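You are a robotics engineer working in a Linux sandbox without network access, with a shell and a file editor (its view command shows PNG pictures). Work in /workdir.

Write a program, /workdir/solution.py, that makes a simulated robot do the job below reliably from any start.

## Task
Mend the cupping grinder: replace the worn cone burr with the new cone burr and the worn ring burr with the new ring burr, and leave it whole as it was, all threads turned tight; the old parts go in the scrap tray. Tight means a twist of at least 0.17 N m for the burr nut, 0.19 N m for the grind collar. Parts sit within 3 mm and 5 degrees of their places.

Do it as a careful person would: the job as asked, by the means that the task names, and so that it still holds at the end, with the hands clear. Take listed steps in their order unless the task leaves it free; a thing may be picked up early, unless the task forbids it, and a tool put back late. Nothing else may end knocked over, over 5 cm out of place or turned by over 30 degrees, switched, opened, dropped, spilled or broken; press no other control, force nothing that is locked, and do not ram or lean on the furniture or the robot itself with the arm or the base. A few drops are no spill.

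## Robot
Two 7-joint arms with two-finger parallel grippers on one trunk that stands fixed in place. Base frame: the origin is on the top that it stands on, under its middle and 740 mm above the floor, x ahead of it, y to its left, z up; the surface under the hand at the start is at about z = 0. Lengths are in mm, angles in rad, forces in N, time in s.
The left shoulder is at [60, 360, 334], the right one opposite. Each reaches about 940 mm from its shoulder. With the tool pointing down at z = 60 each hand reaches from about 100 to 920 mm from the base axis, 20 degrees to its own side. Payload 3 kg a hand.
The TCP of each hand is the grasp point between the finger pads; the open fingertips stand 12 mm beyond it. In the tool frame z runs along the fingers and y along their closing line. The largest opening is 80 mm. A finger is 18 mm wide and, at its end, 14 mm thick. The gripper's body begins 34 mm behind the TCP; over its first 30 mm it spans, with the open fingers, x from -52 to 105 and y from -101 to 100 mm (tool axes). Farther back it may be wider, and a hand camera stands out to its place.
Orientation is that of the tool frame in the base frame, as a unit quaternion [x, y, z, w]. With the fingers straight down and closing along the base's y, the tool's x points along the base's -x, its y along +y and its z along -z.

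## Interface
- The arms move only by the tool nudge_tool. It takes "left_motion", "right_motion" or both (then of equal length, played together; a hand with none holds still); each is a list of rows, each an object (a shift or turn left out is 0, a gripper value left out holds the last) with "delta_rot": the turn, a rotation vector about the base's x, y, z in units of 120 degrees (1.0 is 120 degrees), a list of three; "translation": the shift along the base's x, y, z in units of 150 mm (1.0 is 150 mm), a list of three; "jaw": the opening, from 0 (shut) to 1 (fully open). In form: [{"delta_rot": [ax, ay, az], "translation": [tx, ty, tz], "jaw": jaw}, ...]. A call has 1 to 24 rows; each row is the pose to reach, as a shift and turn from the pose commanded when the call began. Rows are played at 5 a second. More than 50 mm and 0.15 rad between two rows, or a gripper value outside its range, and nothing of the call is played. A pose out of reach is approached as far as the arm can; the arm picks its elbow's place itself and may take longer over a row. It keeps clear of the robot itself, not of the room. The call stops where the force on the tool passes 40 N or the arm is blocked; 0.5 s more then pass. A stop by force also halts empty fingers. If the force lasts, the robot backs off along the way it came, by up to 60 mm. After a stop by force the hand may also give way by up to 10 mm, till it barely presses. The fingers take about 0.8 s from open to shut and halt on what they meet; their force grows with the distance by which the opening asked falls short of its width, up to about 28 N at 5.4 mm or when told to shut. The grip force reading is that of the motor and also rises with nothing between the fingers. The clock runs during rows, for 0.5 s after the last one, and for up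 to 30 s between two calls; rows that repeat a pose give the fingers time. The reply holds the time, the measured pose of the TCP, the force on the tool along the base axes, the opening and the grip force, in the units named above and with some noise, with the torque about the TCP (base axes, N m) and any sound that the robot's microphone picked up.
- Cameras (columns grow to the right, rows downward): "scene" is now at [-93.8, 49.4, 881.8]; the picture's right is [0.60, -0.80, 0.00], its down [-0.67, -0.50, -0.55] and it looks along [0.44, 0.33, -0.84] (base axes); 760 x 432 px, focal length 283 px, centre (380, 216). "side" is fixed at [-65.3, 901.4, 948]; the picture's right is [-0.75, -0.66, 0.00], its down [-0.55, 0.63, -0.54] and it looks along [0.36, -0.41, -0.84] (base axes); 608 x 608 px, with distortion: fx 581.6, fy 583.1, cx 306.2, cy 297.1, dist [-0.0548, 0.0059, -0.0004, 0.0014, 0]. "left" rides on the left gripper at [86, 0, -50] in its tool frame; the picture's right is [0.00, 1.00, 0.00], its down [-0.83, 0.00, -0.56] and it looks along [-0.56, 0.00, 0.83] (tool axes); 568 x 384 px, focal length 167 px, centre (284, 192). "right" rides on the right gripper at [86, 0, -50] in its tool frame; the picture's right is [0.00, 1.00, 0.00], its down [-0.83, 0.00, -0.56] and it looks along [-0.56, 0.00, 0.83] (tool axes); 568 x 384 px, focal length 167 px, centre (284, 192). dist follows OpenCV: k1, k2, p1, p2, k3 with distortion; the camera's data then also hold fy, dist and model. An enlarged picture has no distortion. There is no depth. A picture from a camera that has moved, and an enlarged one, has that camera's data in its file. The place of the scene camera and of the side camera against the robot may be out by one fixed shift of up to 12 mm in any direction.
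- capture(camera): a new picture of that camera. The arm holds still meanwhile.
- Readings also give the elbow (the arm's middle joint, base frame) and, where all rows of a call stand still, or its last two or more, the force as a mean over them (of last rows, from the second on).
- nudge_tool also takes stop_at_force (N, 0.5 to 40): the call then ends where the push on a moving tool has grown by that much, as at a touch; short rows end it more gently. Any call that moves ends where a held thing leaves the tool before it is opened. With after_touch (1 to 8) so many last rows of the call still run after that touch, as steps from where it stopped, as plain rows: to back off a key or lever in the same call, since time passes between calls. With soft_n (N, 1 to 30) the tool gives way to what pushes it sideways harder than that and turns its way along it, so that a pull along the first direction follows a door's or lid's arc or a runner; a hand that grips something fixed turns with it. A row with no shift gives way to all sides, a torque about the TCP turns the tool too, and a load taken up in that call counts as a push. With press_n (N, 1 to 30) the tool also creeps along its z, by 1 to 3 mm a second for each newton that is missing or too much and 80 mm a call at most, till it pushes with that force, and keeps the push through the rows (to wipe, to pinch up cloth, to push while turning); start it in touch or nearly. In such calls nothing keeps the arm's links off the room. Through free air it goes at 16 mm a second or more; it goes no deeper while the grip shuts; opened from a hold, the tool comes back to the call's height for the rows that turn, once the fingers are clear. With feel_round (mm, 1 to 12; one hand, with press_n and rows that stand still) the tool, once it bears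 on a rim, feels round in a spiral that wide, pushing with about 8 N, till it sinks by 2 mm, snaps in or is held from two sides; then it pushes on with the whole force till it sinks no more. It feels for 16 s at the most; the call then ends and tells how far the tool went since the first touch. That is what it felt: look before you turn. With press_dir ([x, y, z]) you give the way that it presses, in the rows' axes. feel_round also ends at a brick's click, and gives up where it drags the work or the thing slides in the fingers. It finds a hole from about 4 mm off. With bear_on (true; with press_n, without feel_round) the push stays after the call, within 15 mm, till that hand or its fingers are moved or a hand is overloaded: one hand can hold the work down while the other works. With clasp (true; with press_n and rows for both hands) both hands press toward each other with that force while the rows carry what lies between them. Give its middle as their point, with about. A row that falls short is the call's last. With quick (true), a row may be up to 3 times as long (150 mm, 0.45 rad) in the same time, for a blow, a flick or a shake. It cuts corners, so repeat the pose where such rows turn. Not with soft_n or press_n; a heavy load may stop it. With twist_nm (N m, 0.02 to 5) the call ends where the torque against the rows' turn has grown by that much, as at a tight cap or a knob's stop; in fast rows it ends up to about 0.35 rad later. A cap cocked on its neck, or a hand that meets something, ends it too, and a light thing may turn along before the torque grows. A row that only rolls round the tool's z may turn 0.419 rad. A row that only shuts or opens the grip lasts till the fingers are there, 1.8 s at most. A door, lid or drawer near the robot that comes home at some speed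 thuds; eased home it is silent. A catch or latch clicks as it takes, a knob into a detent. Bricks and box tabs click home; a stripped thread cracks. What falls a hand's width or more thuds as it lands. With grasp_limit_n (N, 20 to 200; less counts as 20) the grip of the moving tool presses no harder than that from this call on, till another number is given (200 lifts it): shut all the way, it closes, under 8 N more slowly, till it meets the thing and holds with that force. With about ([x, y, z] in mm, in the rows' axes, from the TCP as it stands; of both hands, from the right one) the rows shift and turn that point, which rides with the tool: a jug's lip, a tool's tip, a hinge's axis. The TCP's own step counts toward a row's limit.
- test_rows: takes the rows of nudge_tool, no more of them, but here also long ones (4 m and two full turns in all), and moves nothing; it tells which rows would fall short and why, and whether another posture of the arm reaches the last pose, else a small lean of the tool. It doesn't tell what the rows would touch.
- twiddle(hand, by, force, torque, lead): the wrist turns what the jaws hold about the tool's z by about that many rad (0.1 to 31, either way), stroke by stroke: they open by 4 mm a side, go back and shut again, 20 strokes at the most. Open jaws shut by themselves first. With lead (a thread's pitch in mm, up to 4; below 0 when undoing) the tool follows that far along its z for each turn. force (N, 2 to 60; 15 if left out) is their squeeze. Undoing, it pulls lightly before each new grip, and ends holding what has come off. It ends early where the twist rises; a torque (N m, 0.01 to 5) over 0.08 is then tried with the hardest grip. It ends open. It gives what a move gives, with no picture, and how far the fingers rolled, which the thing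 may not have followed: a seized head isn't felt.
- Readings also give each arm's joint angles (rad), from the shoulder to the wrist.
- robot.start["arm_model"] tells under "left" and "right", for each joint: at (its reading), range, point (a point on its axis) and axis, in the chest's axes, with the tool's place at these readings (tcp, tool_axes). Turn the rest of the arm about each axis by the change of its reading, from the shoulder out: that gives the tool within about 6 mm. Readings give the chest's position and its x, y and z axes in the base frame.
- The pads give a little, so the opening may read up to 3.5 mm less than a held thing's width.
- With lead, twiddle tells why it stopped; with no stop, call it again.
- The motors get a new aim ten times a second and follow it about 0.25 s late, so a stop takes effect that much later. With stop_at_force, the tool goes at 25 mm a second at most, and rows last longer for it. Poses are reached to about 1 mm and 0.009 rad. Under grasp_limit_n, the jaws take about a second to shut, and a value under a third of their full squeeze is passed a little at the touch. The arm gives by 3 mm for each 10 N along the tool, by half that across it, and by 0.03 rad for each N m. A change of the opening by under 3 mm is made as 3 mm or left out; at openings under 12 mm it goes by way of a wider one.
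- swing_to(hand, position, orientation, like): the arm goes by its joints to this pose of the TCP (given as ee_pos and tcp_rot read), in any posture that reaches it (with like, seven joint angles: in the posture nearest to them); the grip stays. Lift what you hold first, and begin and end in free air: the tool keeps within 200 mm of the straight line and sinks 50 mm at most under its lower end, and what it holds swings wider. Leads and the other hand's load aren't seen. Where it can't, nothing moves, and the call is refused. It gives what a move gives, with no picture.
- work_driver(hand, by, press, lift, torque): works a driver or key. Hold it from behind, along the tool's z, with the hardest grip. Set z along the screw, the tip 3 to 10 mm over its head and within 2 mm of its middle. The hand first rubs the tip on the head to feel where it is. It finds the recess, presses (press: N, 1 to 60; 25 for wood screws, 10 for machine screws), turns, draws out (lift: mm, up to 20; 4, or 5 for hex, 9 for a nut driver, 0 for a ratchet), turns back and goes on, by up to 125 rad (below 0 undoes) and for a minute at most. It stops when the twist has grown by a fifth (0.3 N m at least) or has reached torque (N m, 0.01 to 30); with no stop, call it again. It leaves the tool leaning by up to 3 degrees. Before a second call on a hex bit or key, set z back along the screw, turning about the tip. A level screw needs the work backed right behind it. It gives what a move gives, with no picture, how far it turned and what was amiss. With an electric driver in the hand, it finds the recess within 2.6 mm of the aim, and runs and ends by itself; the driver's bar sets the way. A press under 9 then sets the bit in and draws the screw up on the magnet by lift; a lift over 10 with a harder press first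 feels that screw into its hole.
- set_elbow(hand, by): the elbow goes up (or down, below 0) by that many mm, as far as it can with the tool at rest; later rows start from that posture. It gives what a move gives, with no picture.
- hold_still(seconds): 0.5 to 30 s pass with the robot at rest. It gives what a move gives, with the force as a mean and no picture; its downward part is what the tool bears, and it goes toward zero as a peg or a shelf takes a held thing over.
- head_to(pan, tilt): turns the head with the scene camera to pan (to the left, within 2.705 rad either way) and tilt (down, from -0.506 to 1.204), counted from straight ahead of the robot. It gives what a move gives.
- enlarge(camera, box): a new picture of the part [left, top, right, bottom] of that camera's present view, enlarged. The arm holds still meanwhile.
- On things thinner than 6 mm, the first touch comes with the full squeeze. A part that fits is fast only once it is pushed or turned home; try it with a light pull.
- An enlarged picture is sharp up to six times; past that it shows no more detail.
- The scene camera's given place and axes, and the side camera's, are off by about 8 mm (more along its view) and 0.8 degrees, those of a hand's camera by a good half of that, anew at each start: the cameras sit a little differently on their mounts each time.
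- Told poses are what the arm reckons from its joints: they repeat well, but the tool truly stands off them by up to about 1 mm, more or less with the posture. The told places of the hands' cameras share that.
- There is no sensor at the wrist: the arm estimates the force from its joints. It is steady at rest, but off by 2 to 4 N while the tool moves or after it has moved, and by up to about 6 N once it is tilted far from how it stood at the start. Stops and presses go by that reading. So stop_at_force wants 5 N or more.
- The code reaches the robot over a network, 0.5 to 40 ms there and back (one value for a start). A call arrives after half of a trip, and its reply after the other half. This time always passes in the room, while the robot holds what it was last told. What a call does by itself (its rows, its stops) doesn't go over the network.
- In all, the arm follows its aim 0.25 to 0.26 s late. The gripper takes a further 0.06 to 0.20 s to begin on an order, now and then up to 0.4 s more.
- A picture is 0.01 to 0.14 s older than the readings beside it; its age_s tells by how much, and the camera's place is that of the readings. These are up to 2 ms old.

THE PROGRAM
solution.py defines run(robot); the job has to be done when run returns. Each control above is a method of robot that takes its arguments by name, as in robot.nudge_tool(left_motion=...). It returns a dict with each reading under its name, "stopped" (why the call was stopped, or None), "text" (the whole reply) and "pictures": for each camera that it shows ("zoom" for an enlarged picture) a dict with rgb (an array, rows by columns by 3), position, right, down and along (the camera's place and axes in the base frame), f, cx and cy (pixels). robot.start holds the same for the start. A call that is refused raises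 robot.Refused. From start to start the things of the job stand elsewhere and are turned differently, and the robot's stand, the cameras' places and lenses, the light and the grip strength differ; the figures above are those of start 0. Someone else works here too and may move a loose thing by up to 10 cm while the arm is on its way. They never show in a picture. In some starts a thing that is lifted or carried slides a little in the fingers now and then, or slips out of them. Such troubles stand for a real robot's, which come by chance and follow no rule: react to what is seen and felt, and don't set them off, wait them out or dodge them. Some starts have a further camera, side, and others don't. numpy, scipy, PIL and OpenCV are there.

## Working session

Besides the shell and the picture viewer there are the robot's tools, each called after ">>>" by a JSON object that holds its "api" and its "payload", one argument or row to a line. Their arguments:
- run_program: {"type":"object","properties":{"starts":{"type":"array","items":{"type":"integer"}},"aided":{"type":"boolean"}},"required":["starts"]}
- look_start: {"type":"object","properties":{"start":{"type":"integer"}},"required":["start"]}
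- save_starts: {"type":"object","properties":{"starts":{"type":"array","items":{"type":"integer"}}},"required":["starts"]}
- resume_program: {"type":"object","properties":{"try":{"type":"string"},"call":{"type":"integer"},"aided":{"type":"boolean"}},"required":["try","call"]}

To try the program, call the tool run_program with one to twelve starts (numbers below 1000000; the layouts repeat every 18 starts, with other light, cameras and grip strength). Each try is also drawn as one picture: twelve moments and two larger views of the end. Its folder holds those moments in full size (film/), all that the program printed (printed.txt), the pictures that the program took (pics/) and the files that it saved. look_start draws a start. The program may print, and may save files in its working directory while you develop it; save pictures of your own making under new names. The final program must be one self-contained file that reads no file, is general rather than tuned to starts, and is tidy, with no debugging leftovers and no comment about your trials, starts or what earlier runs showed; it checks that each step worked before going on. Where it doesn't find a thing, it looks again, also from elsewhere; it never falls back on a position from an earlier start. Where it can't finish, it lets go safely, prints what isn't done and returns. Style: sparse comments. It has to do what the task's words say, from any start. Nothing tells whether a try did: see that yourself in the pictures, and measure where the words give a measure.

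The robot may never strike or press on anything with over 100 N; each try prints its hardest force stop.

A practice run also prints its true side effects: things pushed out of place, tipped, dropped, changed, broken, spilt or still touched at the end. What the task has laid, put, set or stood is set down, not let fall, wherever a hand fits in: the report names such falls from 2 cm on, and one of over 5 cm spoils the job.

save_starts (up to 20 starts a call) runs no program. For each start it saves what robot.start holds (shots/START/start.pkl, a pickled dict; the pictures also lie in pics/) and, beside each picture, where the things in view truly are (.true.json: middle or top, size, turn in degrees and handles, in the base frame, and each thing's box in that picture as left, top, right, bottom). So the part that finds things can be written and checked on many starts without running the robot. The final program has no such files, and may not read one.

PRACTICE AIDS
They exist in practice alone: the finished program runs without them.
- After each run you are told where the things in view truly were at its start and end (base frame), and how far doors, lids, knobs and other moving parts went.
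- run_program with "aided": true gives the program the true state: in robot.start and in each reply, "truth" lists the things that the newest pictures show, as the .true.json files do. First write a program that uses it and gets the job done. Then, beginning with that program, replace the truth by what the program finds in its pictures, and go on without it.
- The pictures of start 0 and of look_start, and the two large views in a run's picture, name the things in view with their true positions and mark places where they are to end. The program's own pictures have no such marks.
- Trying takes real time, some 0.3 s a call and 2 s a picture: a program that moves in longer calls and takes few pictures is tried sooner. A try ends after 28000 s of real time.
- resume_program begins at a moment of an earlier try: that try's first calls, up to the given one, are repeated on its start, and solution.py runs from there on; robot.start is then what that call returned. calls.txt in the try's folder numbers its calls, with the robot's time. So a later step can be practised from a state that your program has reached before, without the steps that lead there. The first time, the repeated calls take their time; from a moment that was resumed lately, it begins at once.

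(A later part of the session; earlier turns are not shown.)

```bash
cd /workdir && ls && wc -l src/*.py && cat dev/build.sh && ls runs | tail -15
```

```text
__pycache__
dev
old
pics
runs
shots
solution.py
src
start0
   95 src/a_head.py
  142 src/b_parts.py
  296 src/c_vision.py
  116 src/d_kin.py
  252 src/e_arm.py
  170 src/f_room.py
  554 src/g_job.py
 1625 total
#!/bin/bash
# build.sh [extra dev files]: src + extras -> solution.py ; src -> dev/core.py
cd /workdir
python3 - "$@" <<'P'
import sys,glob
t='\n\n\n'.join(open(f).read().strip('\n') for f in sorted(glob.glob('src/*.py')))+'\n'
open('dev/core.py','w').write(t)
open('solution.py','w').write(t+''.join('\n\n'+open('dev/'+f).read() for f in sys.argv[1:]))
P
python3 -m py_compile solution.py
034_start170
034_start171
034_start172
035_start165
035_start173
035_start174
035_start176
035_start177
035_start178
035_start179
035_start180
035_start181
035_start182
035_start183
035_start184
```

```bash
cd /workdir && cat src/a_head.py src/b_parts.py src/c_vision.py
```

```text
"""Replace both burrs of the cupping grinder.

The grinder is taken apart from the top, the worn burrs go to the scrap tray and the
parts are fitted in the order of the leaflet. All parts are round, so each is found
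by matching its outline in the pictures. Lengths are in mm, angles in rad.
"""
import copy
from contextlib import suppress
from dataclasses import dataclass, field
from functools import partial
from itertools import islice, product
from operator import itemgetter

import cv2
import numpy as np
from scipy.ndimage import gaussian_filter1d
from scipy.optimize import least_squares
from scipy.sparse.csgraph import dijkstra
from scipy.spatial import KDTree
from scipy.spatial.transform import Rotation

TURN = 2 * np.pi
UP = np.array([0.0, 0.0, 1.0])


class Trouble(Exception):
    """A step did not work."""


class OutOfReach(Trouble):
    """The arm cannot get there."""


# ---------------------------------------------------------------- geometry

def norm(v):
    return np.linalg.norm(v, axis=-1)


def unit(v):
    return v / np.maximum(norm(v), 1e-12)[..., None]


def dot(a, b):
    return (a * b).sum(-1)


def wrap(angle, period=TURN):
    return (angle + period / 2) % period - period / 2


def spin(axis, angle):
    return Rotation.from_rotvec(np.asarray(angle, float)[..., None] * axis).as_matrix()


def turn_of(rot):
    return Rotation.from_matrix(rot).as_rotvec()


def swivel(u, v):
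    """The smallest rotation that takes direction u to v."""
    return Rotation.align_vectors(v, u)[0].as_matrix()


def angle_between(u, v):
    return np.arccos(np.clip(dot(u, v), -1, 1))


def angle_about(w, u, v):
    return np.arctan2(dot(np.cross(u, v), w), dot(u, v) - dot(u, w) * dot(v, w))


def heading(angle):
    angle = np.asarray(angle, float)
    return np.stack([np.cos(angle), np.sin(angle), 0 * angle], -1)


def at_height(point, z):
    return np.array([point[0], point[1], z], float)


def grid(centre, radius, step):
    ticks = np.arange(-(radius // step), radius // step + 1) * step
    return centre + np.stack(np.meshgrid(ticks, ticks, [0.0], indexing="ij"), -1)[:, :, 0]


def tool_down(yaw, lean=0.0):
    """Tool frame with the fingers down, leaning about their closing line."""
    return spin(UP, yaw) @ np.diag([-1.0, 1.0, -1.0]) @ spin(np.array([0.0, 1.0, 0.0]), lean)


def yaw_of(rot):
    return np.arctan2(-rot[0, 1], rot[1, 1])


# ---------------------------------------------------------------- parts

# Least and most (brightness, red over green, green over blue) against the camera's usual colour.
TINTS = {"steel": ((0.33, 0.80, 0.70), (9.0, 1.17, 1.25)), "rust": ((0.10, 1.13, 1.04), (0.95, 1.65, 1.55)),
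         "brass": ((0.22, 1.08, 1.55), (9.0, 1.55, 9.00)), "black": ((0.00, 0.85, 0.80), (0.45, 1.17, 1.22)),
         "dark": ((0.00, 0.93, 0.82), (0.7, 1.45, 1.40)), "amber": ((0.22, 1.01, 0.97), (1.20, 1.50, 1.50))}


@dataclass(eq=False)
class Part:
    name: str
    colour: str
    profile: list       # section through the part as (radius, height), anticlockwise
    rims: list          # circles that show as edges, the plainest first
    rests: tuple        # tilts at which it lies still
    seat: float         # height of its foot on the finished grinder
    entry: float        # height of its foot where it meets what it fits onto
    grip: float         # height of the TCP over its foot
    width: float        # between the fingers
    wall: float = 0.0   # radius of the wall to pinch, if too wide for the jaws
    pitch: float = 0.0
    turns: float = 0.0  # from the thread's start to its seat, at the least
    lugs: bool = False
    twofaced: bool = False  # looks the same either way up
    plain: float = 0.52  # share of its outline that must show for it to count as found

    def __post_init__(self):
        self.section = np.array(self.profile, float)
        self.radius, self.height = self.section.max(0)
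        self.face, self.sole = self.rims[0][1], self.section[1, 0]
        self.size = np.hypot(self.radius, self.height / 2)
        self.worn = self.colour == "rust"
        self.body = np.zeros((int(self.height * 10) + 12, int(self.radius * 10) + 12), np.uint8)
        cv2.fillPoly(self.body, [np.round(self.section * 10 + [0, 5]).astype(np.int32)], 1)
        self.body = cv2.erode(self.body, np.ones((5, 5), np.uint8))

    def contains(self, points):
        row = np.clip(points[..., 2] * 10 + 5.5, 0, self.body.shape[0] - 1).astype(int)
        col = np.clip(norm(points[..., :2]) * 10 + 0.5, 0, self.body.shape[1] - 1).astype(int)
        return self.body[row, col] > 0

    def extent(self, tilt):
        """How far it reaches from its foot along a line at that angle to its axis."""
        return (self.section @ [abs(np.sin(tilt)), np.cos(tilt)]).max()

    def middle(self, pose):
        return pose.foot + pose.axis * self.height / 2

    def under(self, pose):
        """The point of the floor that it rests on, under its middle."""
        return at_height(self.middle(pose), pose.foot[2] - self.extent(np.pi - pose.tilt))

    def set_on(self, pose, place):
        return pose.shifted(place - self.under(pose))

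    def resting(self, place, tilts):
        """The poses in which it may lie at place."""
        return [self.set_on(Pose(np.zeros(3), UP * np.cos(tilt) + way * np.sin(tilt), np.cross(UP, way)), place)
                for tilt in tilts for way in heading(np.arange(32 if np.sin(tilt) > 0.01 else 1) * TURN / 32)]

    def facing(self, pose, way):
        """The pose with the top toward way, if the part's looks leave that open."""
        flip = self.twofaced and pose.axis @ way < 0
        return Pose(pose.foot + self.height * pose.axis, -pose.axis, pose.lug) if flip else pose

    def hold(self, pose, rot=None):
        """The point that the pads take it at, its width there and the radius of the wall, if that is pinched."""
        if rot is not None and abs(rot[:, 1] @ pose.axis) > 0.2:
            slant = angle_between(rot[:, 1], pose.axis)
            return self.middle(pose) + max(self.radius - 13, 0) * UP, self.extent(slant) + self.extent(np.pi - slant), 0.0
        height = min(self.grip, self.height - 3)
        if pose.tilt > 2.4:
            return pose.foot + (self.height - height) * pose.axis, 2 * self.sole, 0.0
        return pose.foot + height * pose.axis, self.width, self.wall


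def cone_burr(name, colour):
    return Part(name, colour, [(4.3, 0), (14.4, 0), (14.4, 1.5), (9, 10.7), (9, 22), (4.3, 22)],
                [(9, 22), (4.3, 22), (14.4, 1.5), (9, 10.7), (4.3, 0)], (0, 1.83, np.pi),
                seat=129, entry=162, grip=24.5, width=18)


def ring_burr(name, colour):
    return Part(name, colour, [(16, 0), (22, 0), (22, 22), (16.9, 22), (13, 12)],
                [(22, 22), (16.9, 22), (22, 0.3), (16, 0)], (0, np.pi / 2, np.pi),
                seat=129, entry=165, grip=24.5, width=43.6, lugs=True)


NEW_CONE, WORN_CONE = cone_burr("new cone burr", "steel"), cone_burr("worn cone burr", "rust")
NEW_RING, WORN_RING = ring_burr("new ring burr", "steel"), ring_burr("worn ring burr", "rust")
NUT = Part("burr nut", "brass", [(4.3, 0), (10.6, 0), (11.1, 0.6), (11.1, 13.4), (10.6, 14), (4.3, 14)],
           [(10.6, 14), (4.3, 14), (10.6, 0), (4.3, 0)], (0, np.pi / 2, np.pi),
           seat=151, entry=162, grip=13.5, width=22, pitch=1.25, turns=5.9, twofaced=True, plain=0.6)
COLLAR = Part("grind collar", "black", [(25, 0), (28.9, 0), (28.9, 41), (21.8, 41), (20.4, 39.3), (20.4, 28), (25, 28)],
              [(28.65, 41), (21.8, 41), (20.4, 39.3), (28.9, 0), (25, 0)], (0, np.pi / 2, np.pi),
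              seat=123, entry=165, grip=33, width=58, pitch=2.0, turns=2.9, plain=0.48)
HOPPER = Part("bean hopper", "amber",
              [(16.5, 0), (19.5, 0), (19.5, 28), (45, 57.5), (45, 84.3), (42, 84.3), (42, 57.5), (16.5, 28.5)],
              [(45, 84.3), (42, 84.3), (45, 57.5), (16.5, 28.5), (19.5, 0)], (0, 1.15, np.pi),
              seat=154, entry=165, grip=77, width=3, wall=43.5, plain=0.42)
LID = Part("hopper lid", "dark", [(0, 0), (40.5, 0), (40.5, 7), (46, 7), (46, 10), (11.1, 12.4), (11.1, 26.3), (9.8, 28), (0, 28)],
           [(45.9, 10), (11.1, 12.4), (11.1, 26.3), (45.8, 7)], (0,),
           seat=231, entry=238, grip=25.5, width=22, plain=0.6)

TAKE_OFF = (LID, HOPPER, COLLAR, WORN_RING, NUT, WORN_CONE)
PUT_ON = (NEW_CONE, NUT, NEW_RING, COLLAR, HOPPER, LID)
LUG_EDGES = np.array([[(25.1, 3.75, 9.5), (25.1, -3.75, 9.5)]]
                     + [[(25.1, side, 9.5), end] for side in (3.75, -3.75) for end in ((21.9, side, 9.5), (25.1, side, 3.5))])
TRAY_SIZE, TRAY_FLOOR, TRAY_RIM = np.array([124.0, 94.0]), 4.0, 22.0
LEAFLET_WIDTH, LEAFLET_HEIGHT, LEAFLET_LEAN = 420.0, 297.0, 0.47


@dataclass
class Pose:
    """Where a part is: the middle of its foot, its axis and, for a ring burr, its lugs' line."""
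    foot: np.ndarray
    axis: np.ndarray = field(default_factory=UP.copy)
    lug: np.ndarray = field(default_factory=lambda: heading(0.0))

    def moved(self, rot, shift):
        return Pose(rot @ self.foot + shift, rot @ self.axis, rot @ self.lug)

    def shifted(self, shift):
        return Pose(self.foot + shift, self.axis, self.lug)

    @property
    def frame(self):
        side = np.cross(self.axis, self.lug)
        side = unit(side if norm(side) > 0.1 else np.cross(self.axis, UP))
        return np.column_stack([np.cross(side, self.axis), side, self.axis])

    @property
    def tilt(self):
        return angle_between(self.axis, UP)

    @property
    def askew(self):
        return np.sin(self.tilt) > 0.14

    @property
    def on_grinder(self):
        return self.foot[2] > 100
# ---------------------------------------------------------------- vision

class View:
    """A picture with its camera; hand is (position, frame, opening) if fingers show in it."""

    def __init__(self, picture, mount=None, hand=None, ground=None):
        self.image = cv2.GaussianBlur(picture["rgb"].astype(np.float32), (0, 0), 1.0)
        self.f, self.centre = picture["f"], np.array([picture["cx"], picture["cy"]]) - 0.5
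        self.size = np.array(self.image.shape[1::-1])
        axes = np.column_stack([picture[key] for key in ("right", "down", "along")])
        self.told = np.array(picture["position"], float), Rotation.from_matrix(axes).as_matrix()
        self.hand = hand
        self.ground = np.median(self.image, (0, 1)) if ground is None else ground
        self.remount(np.zeros(6) if mount is None else mount)

    def remount(self, mount):
        position, axes = self.told
        self.eye = position + axes @ mount[:3]
        self.axes = axes @ Rotation.from_rotvec(mount[3:]).as_matrix()

    def moved(self, rot, shift):
        view = copy.copy(self)
        view.eye, view.axes = rot @ self.eye + shift, rot @ self.axes
        view.told = rot @ self.told[0] + shift, rot @ self.told[1]
        return view

    def project(self, points):
        local = (points - self.eye) @ self.axes
        return local[..., :2] / np.maximum(local[..., 2:], 1.0) * self.f + self.centre

    def scale(self, point):
        return self.f / max((point - self.eye) @ self.axes[:, 2], 1.0)

    def shows(self, points, border=2):
        pixel = self.project(points)
        return ((pixel > border) & (pixel < self.size - 1 - border)).all(-1)

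    def colours(self, pixel):
        grid = np.clip(pixel, -9, 9999).astype(np.float32).reshape(len(pixel), -1, 2)
        found = cv2.remap(self.image, grid, None, cv2.INTER_LINEAR, borderValue=(np.nan,) * 3)
        return found.reshape(pixel.shape[:-1] + (3,))

    def from_above(self, middle, half, step):
        """The picture laid onto the level plane through middle, and the point of each pixel."""
        points = grid(middle, half, step)
        return self.colours(self.project(points)), points

    def behind_fingers(self, points):
        if self.hand is None:
            return np.zeros(len(points), bool)
        position, rot, opening = self.hand
        start, eye = (points - position) @ rot, (self.eye - position) @ rot
        ray = start[:, None] + np.linspace(0, 0.6, 40)[:, None] * (eye - start)[:, None]
        x, y, z = abs(ray[..., 0]), abs(ray[..., 1]) - opening / 2, ray[..., 2]
        pad = (x < 10) & (z < 13) & (z > -7) & (y > -0.6) & (y < 16)
        stem = (x < 12) & (z <= -7) & (y > 4) & (y < 27)
        return (pad | stem | ((x < 22) & (z < -33))).any(1)

    def edges(self, points, tangents, reach):
        """The edge next to each point, within reach pixels: its pixel, normal and whether it is clear."""
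        pixel = self.project(points)
        along = unit(self.project(points + 0.05 * tangents) - pixel)
        normal = along[:, ::-1] * [1, -1]
        steps = np.arange(-np.ceil(reach) - 2, np.ceil(reach) + 2.1, 0.5)
        line = pixel[:, None] + steps[:, None] * normal[:, None]
        strip = sum(self.colours(line + k * along[:, None]) for k in (-2, 0, 2)) / 3
        slope = np.nan_to_num(norm(strip[:, 2:] - strip[:, :-2]))
        left, mid, right = slope[:, :-2], slope[:, 1:-1], slope[:, 2:]
        offset = steps[2:-2] + 0.25 * (right - left) / np.maximum(2 * mid - left - right, 1e-6)
        floor = np.clip(2.5 * np.percentile(slope, 25), 1.2, 3.0)
        merit = ((mid >= left) & (mid > right) & (mid > floor)) * np.sqrt(mid) * np.exp(-(steps[2:-2] / reach) ** 2)
        best = np.arange(len(points)), merit.argmax(1)
        clear = merit[best] > 0
        return pixel + (offset[best] * clear)[:, None] * normal, normal, clear


def visible(view, part, pose, points, tangents):
    """Those of the part's own points that the camera sees, in the base frame."""
    frame = pose.frame
    eye = (view.eye - pose.foot) @ frame
    steps = np.geomspace(0.8, 2 * part.radius + part.height, 70)
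    free = ~part.contains(points[:, None] + steps[:, None] * unit(eye - points)[:, None]).any(1)
    points, tangents = points[free] @ frame.T + pose.foot, tangents[free] @ frame.T
    keep = ~view.behind_fingers(points)
    return points[keep], tangents[keep]


def outline(view, part, pose):
    """Points and tangents along the part's rims and flanks."""
    points, tangents = [], []
    for radius, height in part.rims:
        round_ = np.linspace(0, TURN, int(28 + 2 * radius), endpoint=False)
        points.append(radius * heading(round_) + height * UP)
        tangents.append(heading(round_ + np.pi / 2))
    eye = (view.eye - pose.foot) @ pose.frame
    for (r0, z0), (r1, z1) in zip(part.profile, part.profile[1:]):
        cosine = (r0 + (r1 - r0) * (eye[2] - z0) / max(z1 - z0, 1e-6)) / max(norm(eye[:2]), 1e-6)
        if z1 - z0 > 5 and abs(cosine) < 0.95:
            share = np.linspace(0.1, 0.9, int(4 + (z1 - z0) / 2))[:, None]
            for out in heading(np.arctan2(eye[1], eye[0]) + np.array([1, -1]) * np.arccos(cosine)):
                low, high = r0 * out + z0 * UP, r1 * out + z1 * UP
                points.append(low + share * (high - low))
                tangents.append(np.tile(unit(high - low), (len(share), 1)))
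    return visible(view, part, pose, np.concatenate(points), np.concatenate(tangents))


def support(view, part, pose):
    """The share of the part's outline that lies on an edge; where its lines run together they count once."""
    points, tangents = outline(view, part, pose)
    if len(points) < 8:
        return 0.0
    scale, pixel = view.scale(points[0]), view.project(points)
    slack = max(1.0, 0.3 * scale)
    edge, _, clear = view.edges(points, tangents, slack)
    crowd = KDTree(pixel).query_ball_point(pixel, 0.12 * part.size * scale, return_length=True)
    return float(np.average(clear * np.exp(-(norm(edge - pixel) / slack) ** 2), weights=1 / crowd))


def fit(view, part, pose, doubt, frame=np.eye(3)):
    """Draw the outline onto the edges, within the doubt in shift and turn along frame. Gives pose and support."""
    doubt, gone = np.maximum(doubt, 1e-4), np.zeros(6)
    for reach in (1.6, 1.0, 0.6, 0.4):
        points, tangents = outline(view, part, pose)
        if len(points) < 20:
            return pose, 0.0
        middle = pose.foot + part.face * pose.axis
        reach = max(reach * view.scale(middle), 1.5)
        target, normal, clear = view.edges(points, tangents, reach)
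        pixel = view.project(points)
        miss = dot(target - pixel, normal)
        moves = [*frame.T, *(np.cross(axis, points - middle) for axis in frame.T)]
        slope = np.column_stack([dot(view.project(points + 1e-3 * move) - pixel, normal) * 1e3 for move in moves])
        step = np.zeros(6)
        for spread in (1.0, 0.5, 0.25):
            weight = clear / (1 + ((miss - slope @ step) / (spread * reach)) ** 2) / 10
            step = np.linalg.solve(slope.T * weight @ slope + np.diag(doubt ** -2), slope.T * weight @ miss - gone / doubt ** 2)
        gone += step
        rot = Rotation.from_rotvec(frame @ step[3:]).as_matrix()
        pose = pose.moved(rot, middle + frame @ step[:3] - rot @ middle)
    return pose, support(view, part, pose)


def edge_field(view, middle, half, step):
    """The edges in the level plane through middle, as complex numbers of twice their direction."""
    picture = np.sqrt(view.from_above(middle, half, step)[0] + 8)
    slope = cv2.Sobel(picture, cv2.CV_32F, 0, 1) + 1j * cv2.Sobel(picture, cv2.CV_32F, 1, 0)
    edge = np.nan_to_num((slope ** 2).sum(-1))
    edge /= abs(edge) + 12 * np.median(abs(edge[edge != 0]) if edge.any() else 1) ** 0.5 * 0.2
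    return [cv2.GaussianBlur(np.float32(side), (0, 0), 0.8) for side in (edge.real, edge.imag)]


def likely(view, part, poses, half):
    """Each pose with the level shift within half that lays its outline best on edges, and how well."""
    middle = np.mean([pose.foot + part.face * pose.axis for pose in poses], 0)
    step = float(np.clip(1 / view.scale(middle), 0.6, 1.5))
    shapes = []
    for pose in poses:
        points, tangents = outline(view, part, pose)
        rays = np.stack([points, points + 0.1 * tangents]) - view.eye
        flat = view.eye + rays * (middle[2] - view.eye[2]) / rays[..., 2:]
        near = norm(flat[0] - points) < 3 * part.radius + part.height
        shapes.append((np.round((flat[0, near] - middle)[:, :2] / step).astype(int),
                       -(unit(flat[1] - flat[0])[near] @ [1, 1j, 0]) ** 2))
    shift = int(half / step)
    border = max(abs(cells).max(initial=0) for cells, _ in shapes)
    real, imag = edge_field(view, middle, (shift + border + 0.5) * step, step)
    found = []
    for pose, (cells, normals) in zip(poses, shapes):
        merit = np.zeros((2 * shift + 1,) * 2, np.float32)
        for (x, y), normal in zip(cells + border, normals.tolist()):
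            window = np.s_[x:x + len(merit), y:y + len(merit)]
            merit += real[window] * normal.real + imag[window] * normal.imag
        best = np.array(np.unravel_index(merit.argmax(), merit.shape))
        found.append((pose.shifted(at_height((best - shift) * step, 0)), merit.max() / (len(cells) + 20)))
    return found


def has_tint(view, part, pose):
    """Whether the part's colour shows where it would be."""
    round_ = heading(np.arange(24) * TURN / 24)
    points = np.concatenate([radius * round_ + height * UP for radius, height in (part.section + np.roll(part.section, 1, 0)) / 2])
    colours = view.colours(view.project(visible(view, part, pose, points, points)[0]))
    colours = (colours[~np.isnan(colours[:, 0])] + 6) / (view.ground + 6)
    if len(colours) <= 8:
        return False
    tint = np.median(np.column_stack([colours.mean(1), colours[:, :2] / colours[:, 1:]]), 0)
    least, most = TINTS[part.colour]
    return ((tint > least) & (tint < most)).all()


def polish(view, part, pose, doubt, frame):
    """The best of the fits from pose and from a little beside it, and its support."""
    shifts = np.concatenate([np.zeros((1, 3)), 2 * frame.T, -2 * frame.T])
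    return max((fit(view, part, pose.shifted(shift), doubt, frame) for shift in shifts), key=itemgetter(1))


def match(view, part, poses, half, doubt, frame):
    """The pose that fits the picture best, starting from poses shifted by up to half, and its support."""
    by_tilt = {}
    for pose, _ in sorted(likely(view, part, poses, half), key=itemgetter(1), reverse=True):
        by_tilt.setdefault(round(pose.tilt, 1), []).append(pose)
    starts = [pose for alike in by_tilt.values() for pose in islice(filter(partial(has_tint, view, part), alike[:200]), 6)]
    pose, merit = max((fit(view, part, pose, doubt, frame) for pose in starts), key=itemgetter(1), default=(None, 0))
    return polish(view, part, pose, doubt, frame) if merit > 0.2 else (None, 0)


def find_part(view, part, poses, half, need):
    """The part's pose, if it shows with the support needed within half of one of the poses."""
    pose, merit = match(view, part, poses, half, (3, 3, 2, 0.03, 0.03, 0.1), np.eye(3)) if poses else (None, 0)
    return pose if merit > need else None


def find_held(view, part, pose):
    """The pose of a part that may have slid or swung between the fingers, or None."""
    position, rot, _ = view.hand
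    doubt = (2, 0.5, 2, 0.01, 0.06, 0)
    poses = [pose.moved(turn, position - turn @ position + slide * rot[:, 2])
             for turn in spin(rot[:, 1], [0, 0.15, -0.15, 0.3, -0.3, 0.5, -0.5]) for slide in (0, 4, 8, -4)]
    moved, merit = match(view, part, poses, 5, doubt, rot)
    pose, merit = max(polish(view, part, pose, doubt, rot), (moved, merit - 0.08), key=itemgetter(1))
    return pose if merit > 0.35 else None


def redness(picture):
    red, green, blue = np.moveaxis(np.nan_to_num(picture) + 10, -1, 0)
    return red ** 2 / (green * blue) * np.minimum(blue / green, 1) ** 2


def find_lugs(view, pose, guess):
    """The ring burr's pose with the line of its lugs; the guessed line wins a near tie."""
    out = heading(np.arange(720) * TURN / 720) @ pose.frame.T
    frames = np.stack([out, np.cross(pose.axis, out), 0 * out + pose.axis], 1)
    points = pose.foot + np.einsum("ekj,ajx->aekx", np.linspace(*LUG_EDGES.swapaxes(0, 1), 7, axis=1)[:, 1:-1], frames)
    pixel = view.project(points)
    normal = unit(pixel[:, :, -1:] - pixel[:, :, :1])[..., ::-1] * [1, -1]
    levels = np.array([np.sqrt(view.colours(pixel + k * normal) + 8).mean(2) for k in range(-2, 3)])
    contrast = norm(np.nan_to_num(levels[2:] - levels[:-2])).max(0)
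    shown = (out @ unit(view.eye - pose.foot) > -0.15) & ~view.behind_fingers(points[:, 0, 2])
    merit = np.exp(np.log(contrast + 0.02).mean(1)) * shown * np.where(abs(out @ guess) > 0.99, 1.2, 1)
    return Pose(pose.foot, pose.axis, out[gaussian_filter1d(merit.reshape(2, -1).max(0), 2, mode="wrap").argmax()])


def find_tray(view, near, half):
    """The pose of the red tray, with its long side as lug, or None."""
    step = 1.5
    picture, points = view.from_above(at_height(near, TRAY_RIM), half, step)
    red = redness(picture)
    mask = cv2.morphologyEx(np.uint8(red > 2.2 * np.percentile(red, 25)), cv2.MORPH_CLOSE, np.ones((5, 5)))
    for contour in cv2.findContours(mask, cv2.RETR_EXTERNAL, cv2.CHAIN_APPROX_NONE)[0]:
        middle, sides, angle = cv2.minAreaRect(np.float32(points[contour[:, 0, 1], contour[:, 0, 0], :2]))
        excess = np.sort(sides)[::-1] - TRAY_SIZE
        if excess.min() > -6 and excess.max() < 24 and cv2.contourArea(contour) * step ** 2 > 0.7 * TRAY_SIZE.prod():
            tray = Pose(at_height(middle, 0), UP, heading(np.radians(angle + 90 * (sides[1] > sides[0]))))
            # The outer walls that face the camera widen the patch on that side.
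            away = (tray.foot - view.eye) @ tray.frame[:, :2]
            return tray.shifted(tray.frame[:, :2] @ (np.clip(away / TRAY_SIZE, -1, 1) * excess / 2))
    return None


def find_leaflet(view, axis):
    """The middle of the leaflet's foot edge and the way it leans back, or None."""
    share = np.linspace(0.03, 0.97, 24)
    rim = np.concatenate([np.column_stack(pair) for side in (0, 1)
                          for pair in ((share, 0 * share + side), (0 * share + side, share))])
    inward = (rim == 0) * 1.0 - (rim == 1)
    rim = (rim - [0.5, 0]) * [LEAFLET_WIDTH, LEAFLET_HEIGHT]
    best = np.array([axis[0] + 125, axis[1], 0.0])
    for span, gap in (((90, 180, 0.42), 16), ((18, 30, 0.08), 7), ((6, 8, 0.025), 3)):
        ticks = np.linspace(-1, 1, 15)
        tried = best + span * np.stack(np.meshgrid(ticks, ticks, ticks), -1).reshape(-1, 3)
        sheet = np.stack([heading(tried[:, 2] + np.pi / 2),
                          heading(tried[:, 2]) * np.sin(LEAFLET_LEAN) + UP * np.cos(LEAFLET_LEAN)], 1)
        inside, outside = (view.colours(view.project((rim + way * inward) @ sheet + (tried * [1, 1, 0])[:, None])).sum(-1)
                           for way in (gap, -gap))
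        merit = np.clip(np.nan_to_num(np.log((inside + 30) / (outside + 30))), -0.1, 0.25).mean(1)
        best = tried[merit.argmax()]
    return (at_height(best, 0), heading(best[2])) if merit.max() > 0.08 else None


def is_rough(view, cells, radius):
    """For each point of the table, whether the view shows an edge or a pattern within radius."""
    around = cells[:, None] + np.linspace(0.3, 1, 24)[:, None] * radius * heading(np.arange(24) * 2.4)
    level = np.log(view.colours(view.project(around)) + 10)
    return ~(np.ptp(level, axis=1).max(-1) < 0.16)


def solve_mount(sightings, height):
    """How the hand camera truly sits, from (view, place) of one point at a known height. Gives mount, point and misses."""
    def misses(x):
        return np.array([(axes @ (x[:3] + Rotation.from_rotvec(x[3:6]).apply(local)) + eye) - at_height(x[6:], height)
                         for (eye, axes), local in seen])

    seen = [(view.told, (place - view.eye) @ view.axes) for view, place in sightings]
    doubt = np.array([4, 4, 6, 0.007, 0.007, 0.007])
    x = least_squares(lambda x: np.append(x[:6] / doubt, misses(x) / 0.4), [0] * 6 + [*sightings[0][1][:2]], x_scale="jac").x
    return x[:6], at_height(x[6:], height), misses(x)
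```

```bash
cd /workdir && cat src/d_kin.py src/e_arm.py
```

```text
# ---------------------------------------------------------------- arm model

def two_turns(w1, w2, u, v, sign):
    """Angles a, b with spin(w1, a) spin(w2, b) u = v for square axes; NaN where there are none."""
    a, b = dot(v, w1), dot(u, w2)
    rest = dot(u, u) - a * a - b * b
    mid = np.outer(a, w1) + np.outer(b, w2) + np.outer(sign * np.sqrt(np.where(rest < 0, np.nan, rest)), np.cross(w1, w2))
    return angle_about(w1, mid, v), angle_about(w2, u, mid)


# Balls (x, y, z, radius) that cover the hand and its drive, in the tool frame.
HAND = np.array([(0, y, z, 24) for y in (-80, -48, -16, 16, 48, 80) for z in (-55, -90)]
                + [(-34, 0, -56, 21), (-34, 0, -85, 21), (93, 0, -66, 23), (55, 0, -90, 15), (0, 68, -130, 25), (0, -68, -130, 25),
                   (0, 0, -135, 45), (0, 0, -190, 45), (0, 0, -245, 46)], float)
NEAR, LINKS, BODY = 7, 15, 15 + len(HAND)   # counts of balls up to the elbow, the wrist and the fingers


class Chain:
    def __init__(self, model, chest):
        self.rest = np.array(model["at"], float)
        self.low, self.high = np.array(model["range"], float).T
        self.points = np.array(model["point"], float) + chest
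        self.axes = unit(np.array(model["axis"], float))
        self.tcp = np.array(model["tcp"], float) + chest
        self.tool = Rotation.from_matrix(np.transpose(model["tool_axes"])).as_matrix()
        self.shoulder = self.points[0]
        self.mirror = np.sign(self.axes[0, 2])      # the two arms are mirror images

    def forward(self, q):
        """Joint points, joint axes, TCP and tool frame for an array of postures."""
        q = np.atleast_2d(q)
        rot, shift = np.tile(np.eye(3), (len(q), 1, 1)), np.zeros((len(q), 3))
        points, axes = [], []
        for point, axis, angle in zip(self.points, self.axes, (q - self.rest).T):
            points.append(rot @ point + shift)
            axes.append(rot @ axis)
            rot = rot @ spin(axis, angle)
            shift = points[-1] - rot @ point
        return np.array(points), np.array(axes), rot @ self.tcp + shift, rot @ self.tool

    def inverse(self, position, rot, samples=120):
        """Postures that reach the pose, sampled along the last joint."""
        axes, points = self.axes, self.points
        whole = rot @ self.tool.T
        d7 = np.linspace(self.low[6], self.high[6], samples) - self.rest[6]
        upto6 = whole @ spin(axes[6], -d7)
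        reach = position + whole @ (points[6] - self.tcp) + upto6 @ (points[5] - points[6]) - points[0]
        lower, upper = points[5] - points[3], points[0] - points[3]
        cosine = (lower @ lower + upper @ upper - dot(reach, reach)) / (2 * norm(lower) * norm(upper))
        bend = angle_about(axes[3], lower, upper)
        d4 = bend - np.sign(bend) * np.arccos(np.clip(cosine, -1, 1))
        elbow = spin(axes[3], d4)
        found = []
        for wrist_side in (1, -1):
            d5, d6 = two_turns(axes[4], axes[5], -np.einsum("ni,nij->nj", reach, upto6), upper @ elbow - lower, wrist_side)
            good = np.isfinite(d5) & (abs(cosine) < 1)
            d5, d6 = np.nan_to_num([d5, d6])
            upto3 = upto6 @ (elbow @ spin(axes[4], d5) @ spin(axes[5], d6)).transpose(0, 2, 1)
            for shoulder_side in (1, -1):
                d1, d2 = np.nan_to_num(two_turns(axes[0], axes[1], axes[2], upto3 @ axes[2], shoulder_side))
                third = (spin(axes[0], d1) @ spin(axes[1], d2)).transpose(0, 2, 1) @ upto3
                d3 = angle_about(axes[2], axes[3], third @ axes[3])
                found.append(np.column_stack([d1, d2, d3, d4, d5, d6, d7])[good] + self.rest)
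        middle = (self.low + self.high) / 2
        q = wrap(np.concatenate(found) - middle) + middle
        return q[self.margin(q) > 0.025]

    def margin(self, q):
        return np.minimum(q - self.low, self.high - q).min(-1)

    def nearest(self, position, rot, like):
        q = self.inverse(position, rot, 240)
        return q[(norm(q - like) + 4 * np.maximum(0.15 - self.margin(q), 0)).argmin()] if len(q) else None

    def strain(self, q):
        """How awkward postures are: joints near their ends, the upper arm twisted, the elbow out to the side or low."""
        points = self.forward(q)[0] - self.shoulder
        aside = abs(dot(points[3], unit(np.cross(points[4], UP))))
        return (6 * np.maximum(0.4 - self.margin(q), 0) + (q[:, 2] / 1.4) ** 2
                + (aside / 250) ** 2 + np.maximum(150 - points[3][:, 2], 0) / 100)

    def balls(self, q, extra=np.zeros((0, 4))):
        """Centres (postures x balls x 3) and radii of balls that cover the arm."""
        points, axes, tcp, rot = self.forward(q)
        shoulder, elbow, wrist = points[0], points[3], points[4]
        fore = axes[4] * dot(elbow - wrist, axes[4])[:, None]
        links = ([(shoulder + side * 72 * axes[1], 58) for side in (1, -1)]
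                 + [(shoulder + share * (points[2] - shoulder), 60) for share in (0.3, 0.55, 0.8)]
                 + [(elbow + side * 55 * axes[3], 60) for side in (1, -1)]
                 + [(wrist + share * fore, 58) for share in (0.85, 0.65, 0.5)]
                 + [(wrist + share * fore + 78 * self.mirror * axes[5], 50) for share in (0.4, 0.2, 0.0)]
                 + [(wrist, 52), ((wrist + points[6]) / 2 - 45 * rot[..., 2], 48)])
        tool = np.concatenate([HAND, extra])
        centres = np.concatenate([np.stack([c for c, _ in links], 1), tcp[:, None] + tool[:, :3] @ rot.transpose(0, 2, 1)], 1)
        return centres, np.concatenate([[r for _, r in links], tool[:, 3]])


def solid(middle, half=(0, 0, 0), rot=np.eye(3), disc=0.0, ball=0.0):
    """An obstacle: a box, widened by a disc in its own plane and then by a ball."""
    return np.concatenate([middle, half, np.ravel(rot), [disc, ball]])


def column(place, radius, top, bottom=0.0):
    return solid(at_height(place, (top + bottom) / 2), (0, 0, (top - bottom) / 2), disc=radius)


def distances(points, solids):
    """From each point to the nearest solid."""
    least = np.full(points.shape[:-1], np.inf)
    for each in solids:
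        out = np.maximum(abs((points - each[:3]) @ each[6:15].reshape(3, 3)) - each[3:6], 0)
        flat = np.maximum(np.hypot(out[..., 0], out[..., 1]) - each[15], 0)
        least = np.minimum(least, np.hypot(flat, out[..., 2]) - each[16])
    return least


# ---------------------------------------------------------------- arms

HOVER = 50.0


class Arm:
    def __init__(self, room, name):
        self.room, self.name = room, name
        self.chain = Chain(room.readings["arm_model"][name], np.array(room.readings["chest position"]))
        self.base = at_height(self.chain.shoulder, 0)
        self.stand = [column(self.base, 75, 270), column(self.base, 88, 70), solid(self.base + [-77, 0, 8], (77, 97, 8)),
                      solid(self.base + [-70, 0, 70], (75, 72, 70), ball=10)]
        fold = 0.3 if name == "right" else 0.0
        self.parked = np.array([2.0 * np.sign(self.base[1]) * self.chain.mirror, -0.25 - fold, 0, 1.95 + fold, 0, 1.44, -0.8])
        self.lens = View(room.readings["pictures"][name]).moved(self.rot.T, -self.rot.T @ self.position)
        self.target = self.position, self.rot       # the pose last commanded
        self.mount = self.axis = None               # how its camera sits, and where it has the grinder's axis
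        self.part = self.held = self.width = None   # what the hand holds, its pose in the tool frame and the opening
        self.failed = []                            # poses that were of no use

    def read(self, key):
        return np.array(self.room.readings[f"{self.name}_{key}"], float)

    position = property(lambda self: self.read("ee_pos"))
    rot = property(lambda self: Rotation.from_quat(self.read("tcp_rot")).as_matrix())
    joints = property(lambda self: self.read("joint angles"))
    opening = property(lambda self: float(self.read("opening")))
    twist = property(lambda self: self.read("torque")[2])
    camera = property(lambda self: self.lens.moved(self.rot, self.position))
    carried = property(lambda self: self.held.moved(self.rot, self.position))

    def look(self, point, radius):
        picture = self.room.enlarge(self.name, self.camera, point, radius)
        return View(picture, self.mount, (self.position, self.rot, self.opening), self.lens.ground)

    def grips(self, width):
        return -2.2 - width / 30 < self.opening - width < 7

    def act(self, control, goal, **arguments):
        """Run a control that takes the tool to goal; tells whether it was stopped."""
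        reply = self.room.call(control, **arguments)
        stopped = reply["stopped"] or ""
        astray = stopped or "out of reach" in reply["text"] or "press_n" in arguments
        self.target = (self.position, self.rot) if astray else goal
        if "left the tool" in stopped:
            self.width = np.inf
            raise Trouble(f"something slipped from the {self.name} hand")
        return bool(stopped)

    # ---- short moves

    def play(self, steps, opening=None, **options):
        """Play (shift, turn) steps; tells whether the call was stopped."""
        rows = [{"translation": list(shift / 150), "delta_rot": list(turn * 3 / TURN)} for shift, turn in steps]
        if opening is not None:
            rows = [{**row, "jaw": min(opening / 80, 1.0)} for row in rows]
        (position, rot), (shift, turn) = self.target, steps[-1]
        goal = position + shift, Rotation.from_rotvec(turn).as_matrix() @ rot
        return self.act("nudge_tool", goal, **{f"{self.name}_motion": rows}, **options)

    def move(self, shift, turn=np.zeros(3), step=30, settle=0, **options):
        count = int(np.clip(np.ceil(max(norm(shift) / step, norm(turn) / 0.12)), 1, 24 - settle))
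        shares = np.minimum(np.arange(1, count + settle + 1) / count, 1)
        return self.play([(share * shift, share * turn) for share in shares], **options)

    def stay(self, **options):
        self.move(np.zeros(3), settle=1, **options)

    def roll(self, angle, pitch=0.0, step=0.41, about=None):
        """Turn about the upright through about, rising as a thread of that pitch does."""
        lever = np.zeros(3) if about is None else self.target[0] - about
        angles = np.linspace(0, angle, int(np.clip(np.ceil(abs(angle) / step), 1, 24)) + 1)[1:]
        return self.play([(spin(UP, a) @ lever - lever + UP * pitch * a / TURN, a * UP) for a in angles])

    def roll_left(self, way):
        """How far the wrist can still roll; way is 1 for anticlockwise, -1 for clockwise."""
        q = self.joints
        rising = way * self.chain.forward(q)[1][6, 0, 2] > 0
        return (self.chain.high[6] - q[6] if rising else q[6] - self.chain.low[6]) - 0.3

    def reach(self, position, rot):
        """Go straight to the pose, and once more if the move ends beside it."""
        for _ in range(2):
            if self.move(position - self.target[0], turn_of(rot @ self.target[1].T)):
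                raise Trouble(f"the {self.name} hand met something")
            miss = norm(position - self.position) + 50 * norm(turn_of(rot @ self.rot.T))
            if miss < 2:
                return
            self.target = self.position, self.rot
        if miss > 4:
            raise OutOfReach(f"the {self.name} hand fell short")
        self.target = position, rot

    def feel(self, position, step=2.0):
        """Go to position or till something is touched; tells whether it was."""
        return self.move(position - self.target[0], step=step, stop_at_force=7)

    def let_go(self):
        self.stay(opening=max(self.opening + 9, 21))
        self.part = None
        self.move(-HOVER * self.rot[:, 2], step=15)

    # ---- long moves

    def load(self, opening):
        """Balls that cover the fingers and what they hold, in the tool frame."""
        balls = [(0, side * (opening / 2 + out), z, radius)
                 for side in (1, -1) for out, z, radius in ((6, 0, 10), (14, -20, 14))]
        if self.part:
            balls.append((*self.part.middle(self.held), self.part.size))
        return np.array(balls, float)

    def links(self, q, margin=0.0):
        centres, radii = self.chain.balls(q)
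        return [solid(centre, ball=radius + margin) for centre, radius in zip(centres[0], radii)]

    def clearance(self, q, solids, extra):
        """The gap round each ball of the arm, for each posture."""
        centres, radii = self.chain.balls(q, extra)
        gap = distances(centres, solids)
        gap[:, :BODY] = np.minimum(gap[:, :BODY], centres[:, :BODY, 2])
        gap[:, NEAR:] = np.minimum(gap[:, NEAR:], distances(centres[:, NEAR:], self.stand))
        own = norm(centres[:, LINKS:, None] - centres[:, None, :NEAR]) - radii[:NEAR]
        gap[:, LINKS:] = np.minimum(gap[:, LINKS:], own.min(-1))
        return gap - radii

    def postures(self, options, solids, opening, rise, count):
        """For (position, frame, cost) options: so many of (cost, posture drawn back by rise, option), best first."""
        ranked, fingers = [], self.load(opening)[:4]
        options = [(position, rot, cost + sum(3 for place, frame in self.failed if norm(place - position) < 30
                                              and norm(turn_of(frame @ rot.T)) < 0.28)) for position, rot, cost in options]
        for option in sorted(options, key=lambda each: each[2]):
            position, rot, cost = option
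            if len(ranked) >= count and cost + 0.5 > ranked[count - 1][0]:
                break
            q = self.chain.inverse(position, rot)
            cost = cost + self.chain.strain(q) + 0.15 * norm(q - self.joints)
            if not (cost < (ranked[count - 1][0] if len(ranked) >= count else np.inf)).any():
                continue
            q, cost = q[np.argsort(cost)[:40]], np.sort(cost)[:40]
            gap = self.clearance(q, solids, fingers)
            cost = cost + (np.maximum(1 - gap / 25, 0) ** 3).sum(1) * 2 + np.where(gap.min(1) > 1, 0, np.inf)
            for index in np.argsort(cost)[:min(3, np.isfinite(cost).sum())]:
                above = self.chain.nearest(position - rise * rot[:, 2], rot, q[index])
                if (above is not None and norm(above - q[index]) < 0.8
                        and self.clearance(np.linspace(q[index], above, 4), solids, fingers).min() > 1):
                    ranked.append((cost[index] + self.chain.strain(above[None])[0] / 2, above, option))
                    ranked.sort(key=lambda entry: entry[0])
                    break
        return ranked[:count]

    def waypoints(self, ends):
        """Postures above the two ends of a move and between them."""
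        _, _, places, rots = self.chain.forward(ends)
        nodes = [self.chain.nearest(at_height(place, z), rot, q) for q, place, rot in zip(ends, places, rots)
                 for z in (place[2] + 50, place[2] + 120, 330, 430) if z > place[2]]
        between = np.linspace(*ends, 4)
        for q, place, rot in zip(between, *self.chain.forward(between)[2:]):
            out = unit(at_height(place - self.base, 0))
            nodes += [self.chain.nearest(self.base + far * out + z * UP, tool_down(yaw_of(rot)), q)
                      for far, z in ((340, 400), (450, 400), (400, 520))]
            nodes += [q - lift * np.eye(7)[1] for lift in (0.25, 0.5)]
        return [q for q in nodes if q is not None]

    def route(self, goal, solids, gap, scatter):
        """Postures that lead to goal and keep that gap, or None; scatter adds so many chance ones to choose from."""
        ends, extra = np.array([self.joints, goal]), self.load(self.opening)
        need = np.minimum(self.clearance(ends, solids, extra).min(0) - 2, gap)
        lowest = np.minimum(self.chain.balls(ends, extra)[0][..., 2].min(0) - 5, 110 + gap)

        def free(q):
            return ((self.clearance(q, solids, extra) > need) & (self.chain.balls(q, extra)[0][..., 2] > lowest)).all(1)

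        chance = np.linspace(*ends, scatter) + self.room.rng.normal(0, 0.35, (scatter, 7))
        nodes = np.array([*ends, *(q for q in [*self.waypoints(ends), *chance] if self.chain.margin(q) > 0.025)])
        nodes = nodes[free(nodes)]
        lengths = norm(nodes[:, None] - nodes) + 0.6 + np.maximum(self.chain.forward(nodes)[3][:, 2, 2] + 1, 0) * 20
        passed = set()
        while True:
            total, before = dijkstra(lengths, indices=0, return_predecessors=True)
            if np.isinf(total[1]):
                return None
            path = [1]
            while path[0]:
                path.insert(0, before[path[0]])
            for a, b in set(zip(path, path[1:])) - passed:
                q = np.linspace(nodes[a], nodes[b], int(abs(nodes[a] - nodes[b]).max() / 0.03) + 5)
                if not free(q).all():
                    lengths[a, b] = lengths[b, a] = 0
                    break
                passed.add((a, b))
            else:
                return nodes[path[1:]]

    def swing(self, goal, splits=2):
        """Go by the joints, in pieces that keep the tool near a straight line; what is refused goes by rows."""
        start = self.joints
        _, _, places, rots = self.chain.forward(np.linspace(start, goal, 21))
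        if (norm(places - np.linspace(places[0], places[-1], 21)).max() < 130
                and places[:, 2].min() > places[[0, -1], 2].min() - 30):
            try:
                stopped = self.act("swing_to", (places[-1], rots[-1]), hand=self.name, position=list(places[-1]),
                                   orientation=list(Rotation.from_matrix(rots[-1]).as_quat()), like=list(goal))
            except OutOfReach:
                splits -= 1
            else:
                if stopped:
                    raise Trouble(f"the {self.name} arm met something")
                return
        if splits >= 0:
            self.swing((start + goal) / 2, splits)
            self.swing(goal, splits)
        else:
            self.glide(places, rots)

    def glide(self, places, rots):
        """Take the tool through the poses, leaving out what can be."""
        rows = max(norm(np.diff(places, axis=0)).max() / 40, norm(turn_of(rots[1:] @ rots[:-1].transpose(0, 2, 1))).max() / 0.12)
        picked = sorted(range(len(places) - 1, 0, -int(np.clip(1 / rows, 1, 10))))
        if self.play([(places[k] - places[0], turn_of(rots[k] @ rots[0].T)) for k in picked]):
            raise Trouble(f"the {self.name} hand met something")
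        if norm(self.position - places[-1]) > 15:
            raise OutOfReach(f"the {self.name} hand fell short")

    def follow(self, goal):
        for gap, scatter in ((20, 0), (10, 20), (4, 60)):
            path = self.route(goal, self.room.obstacles(self), gap, scatter)
            if path is not None:
                for q in path:
                    self.swing(q)
                return
        raise OutOfReach(f"the {self.name} arm has no way there")

    def travel(self, options, rise=0.0, opening=None, at_grinder=False, apart=None):
        """Go to rise short of the best of the options, with the other arm out of the way, and give that option."""
        opening = self.opening if opening is None else opening
        for _, q, option in self.postures(options, self.room.obstacles(self, at_grinder, apart), opening, rise, 4):
            self.room.use(self)
            with suppress(OutOfReach):
                self.follow(q)
                return option
            self.failed.append(option[:2])
        raise OutOfReach(f"the {self.name} arm cannot get there")

    def hover(self, position, yaw):
        """Go to position with the tool about upright and about at that yaw."""
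        self.travel([(position, tool_down(yaw + aside, lean), abs(aside) + 9 * abs(lean))
                     for aside in (0, 0.4, -0.4) for lean in (0, 0.35, -0.35)])

    def park(self):
        if abs(self.joints - self.parked).max() > 0.05:
            self.follow(self.parked)
```

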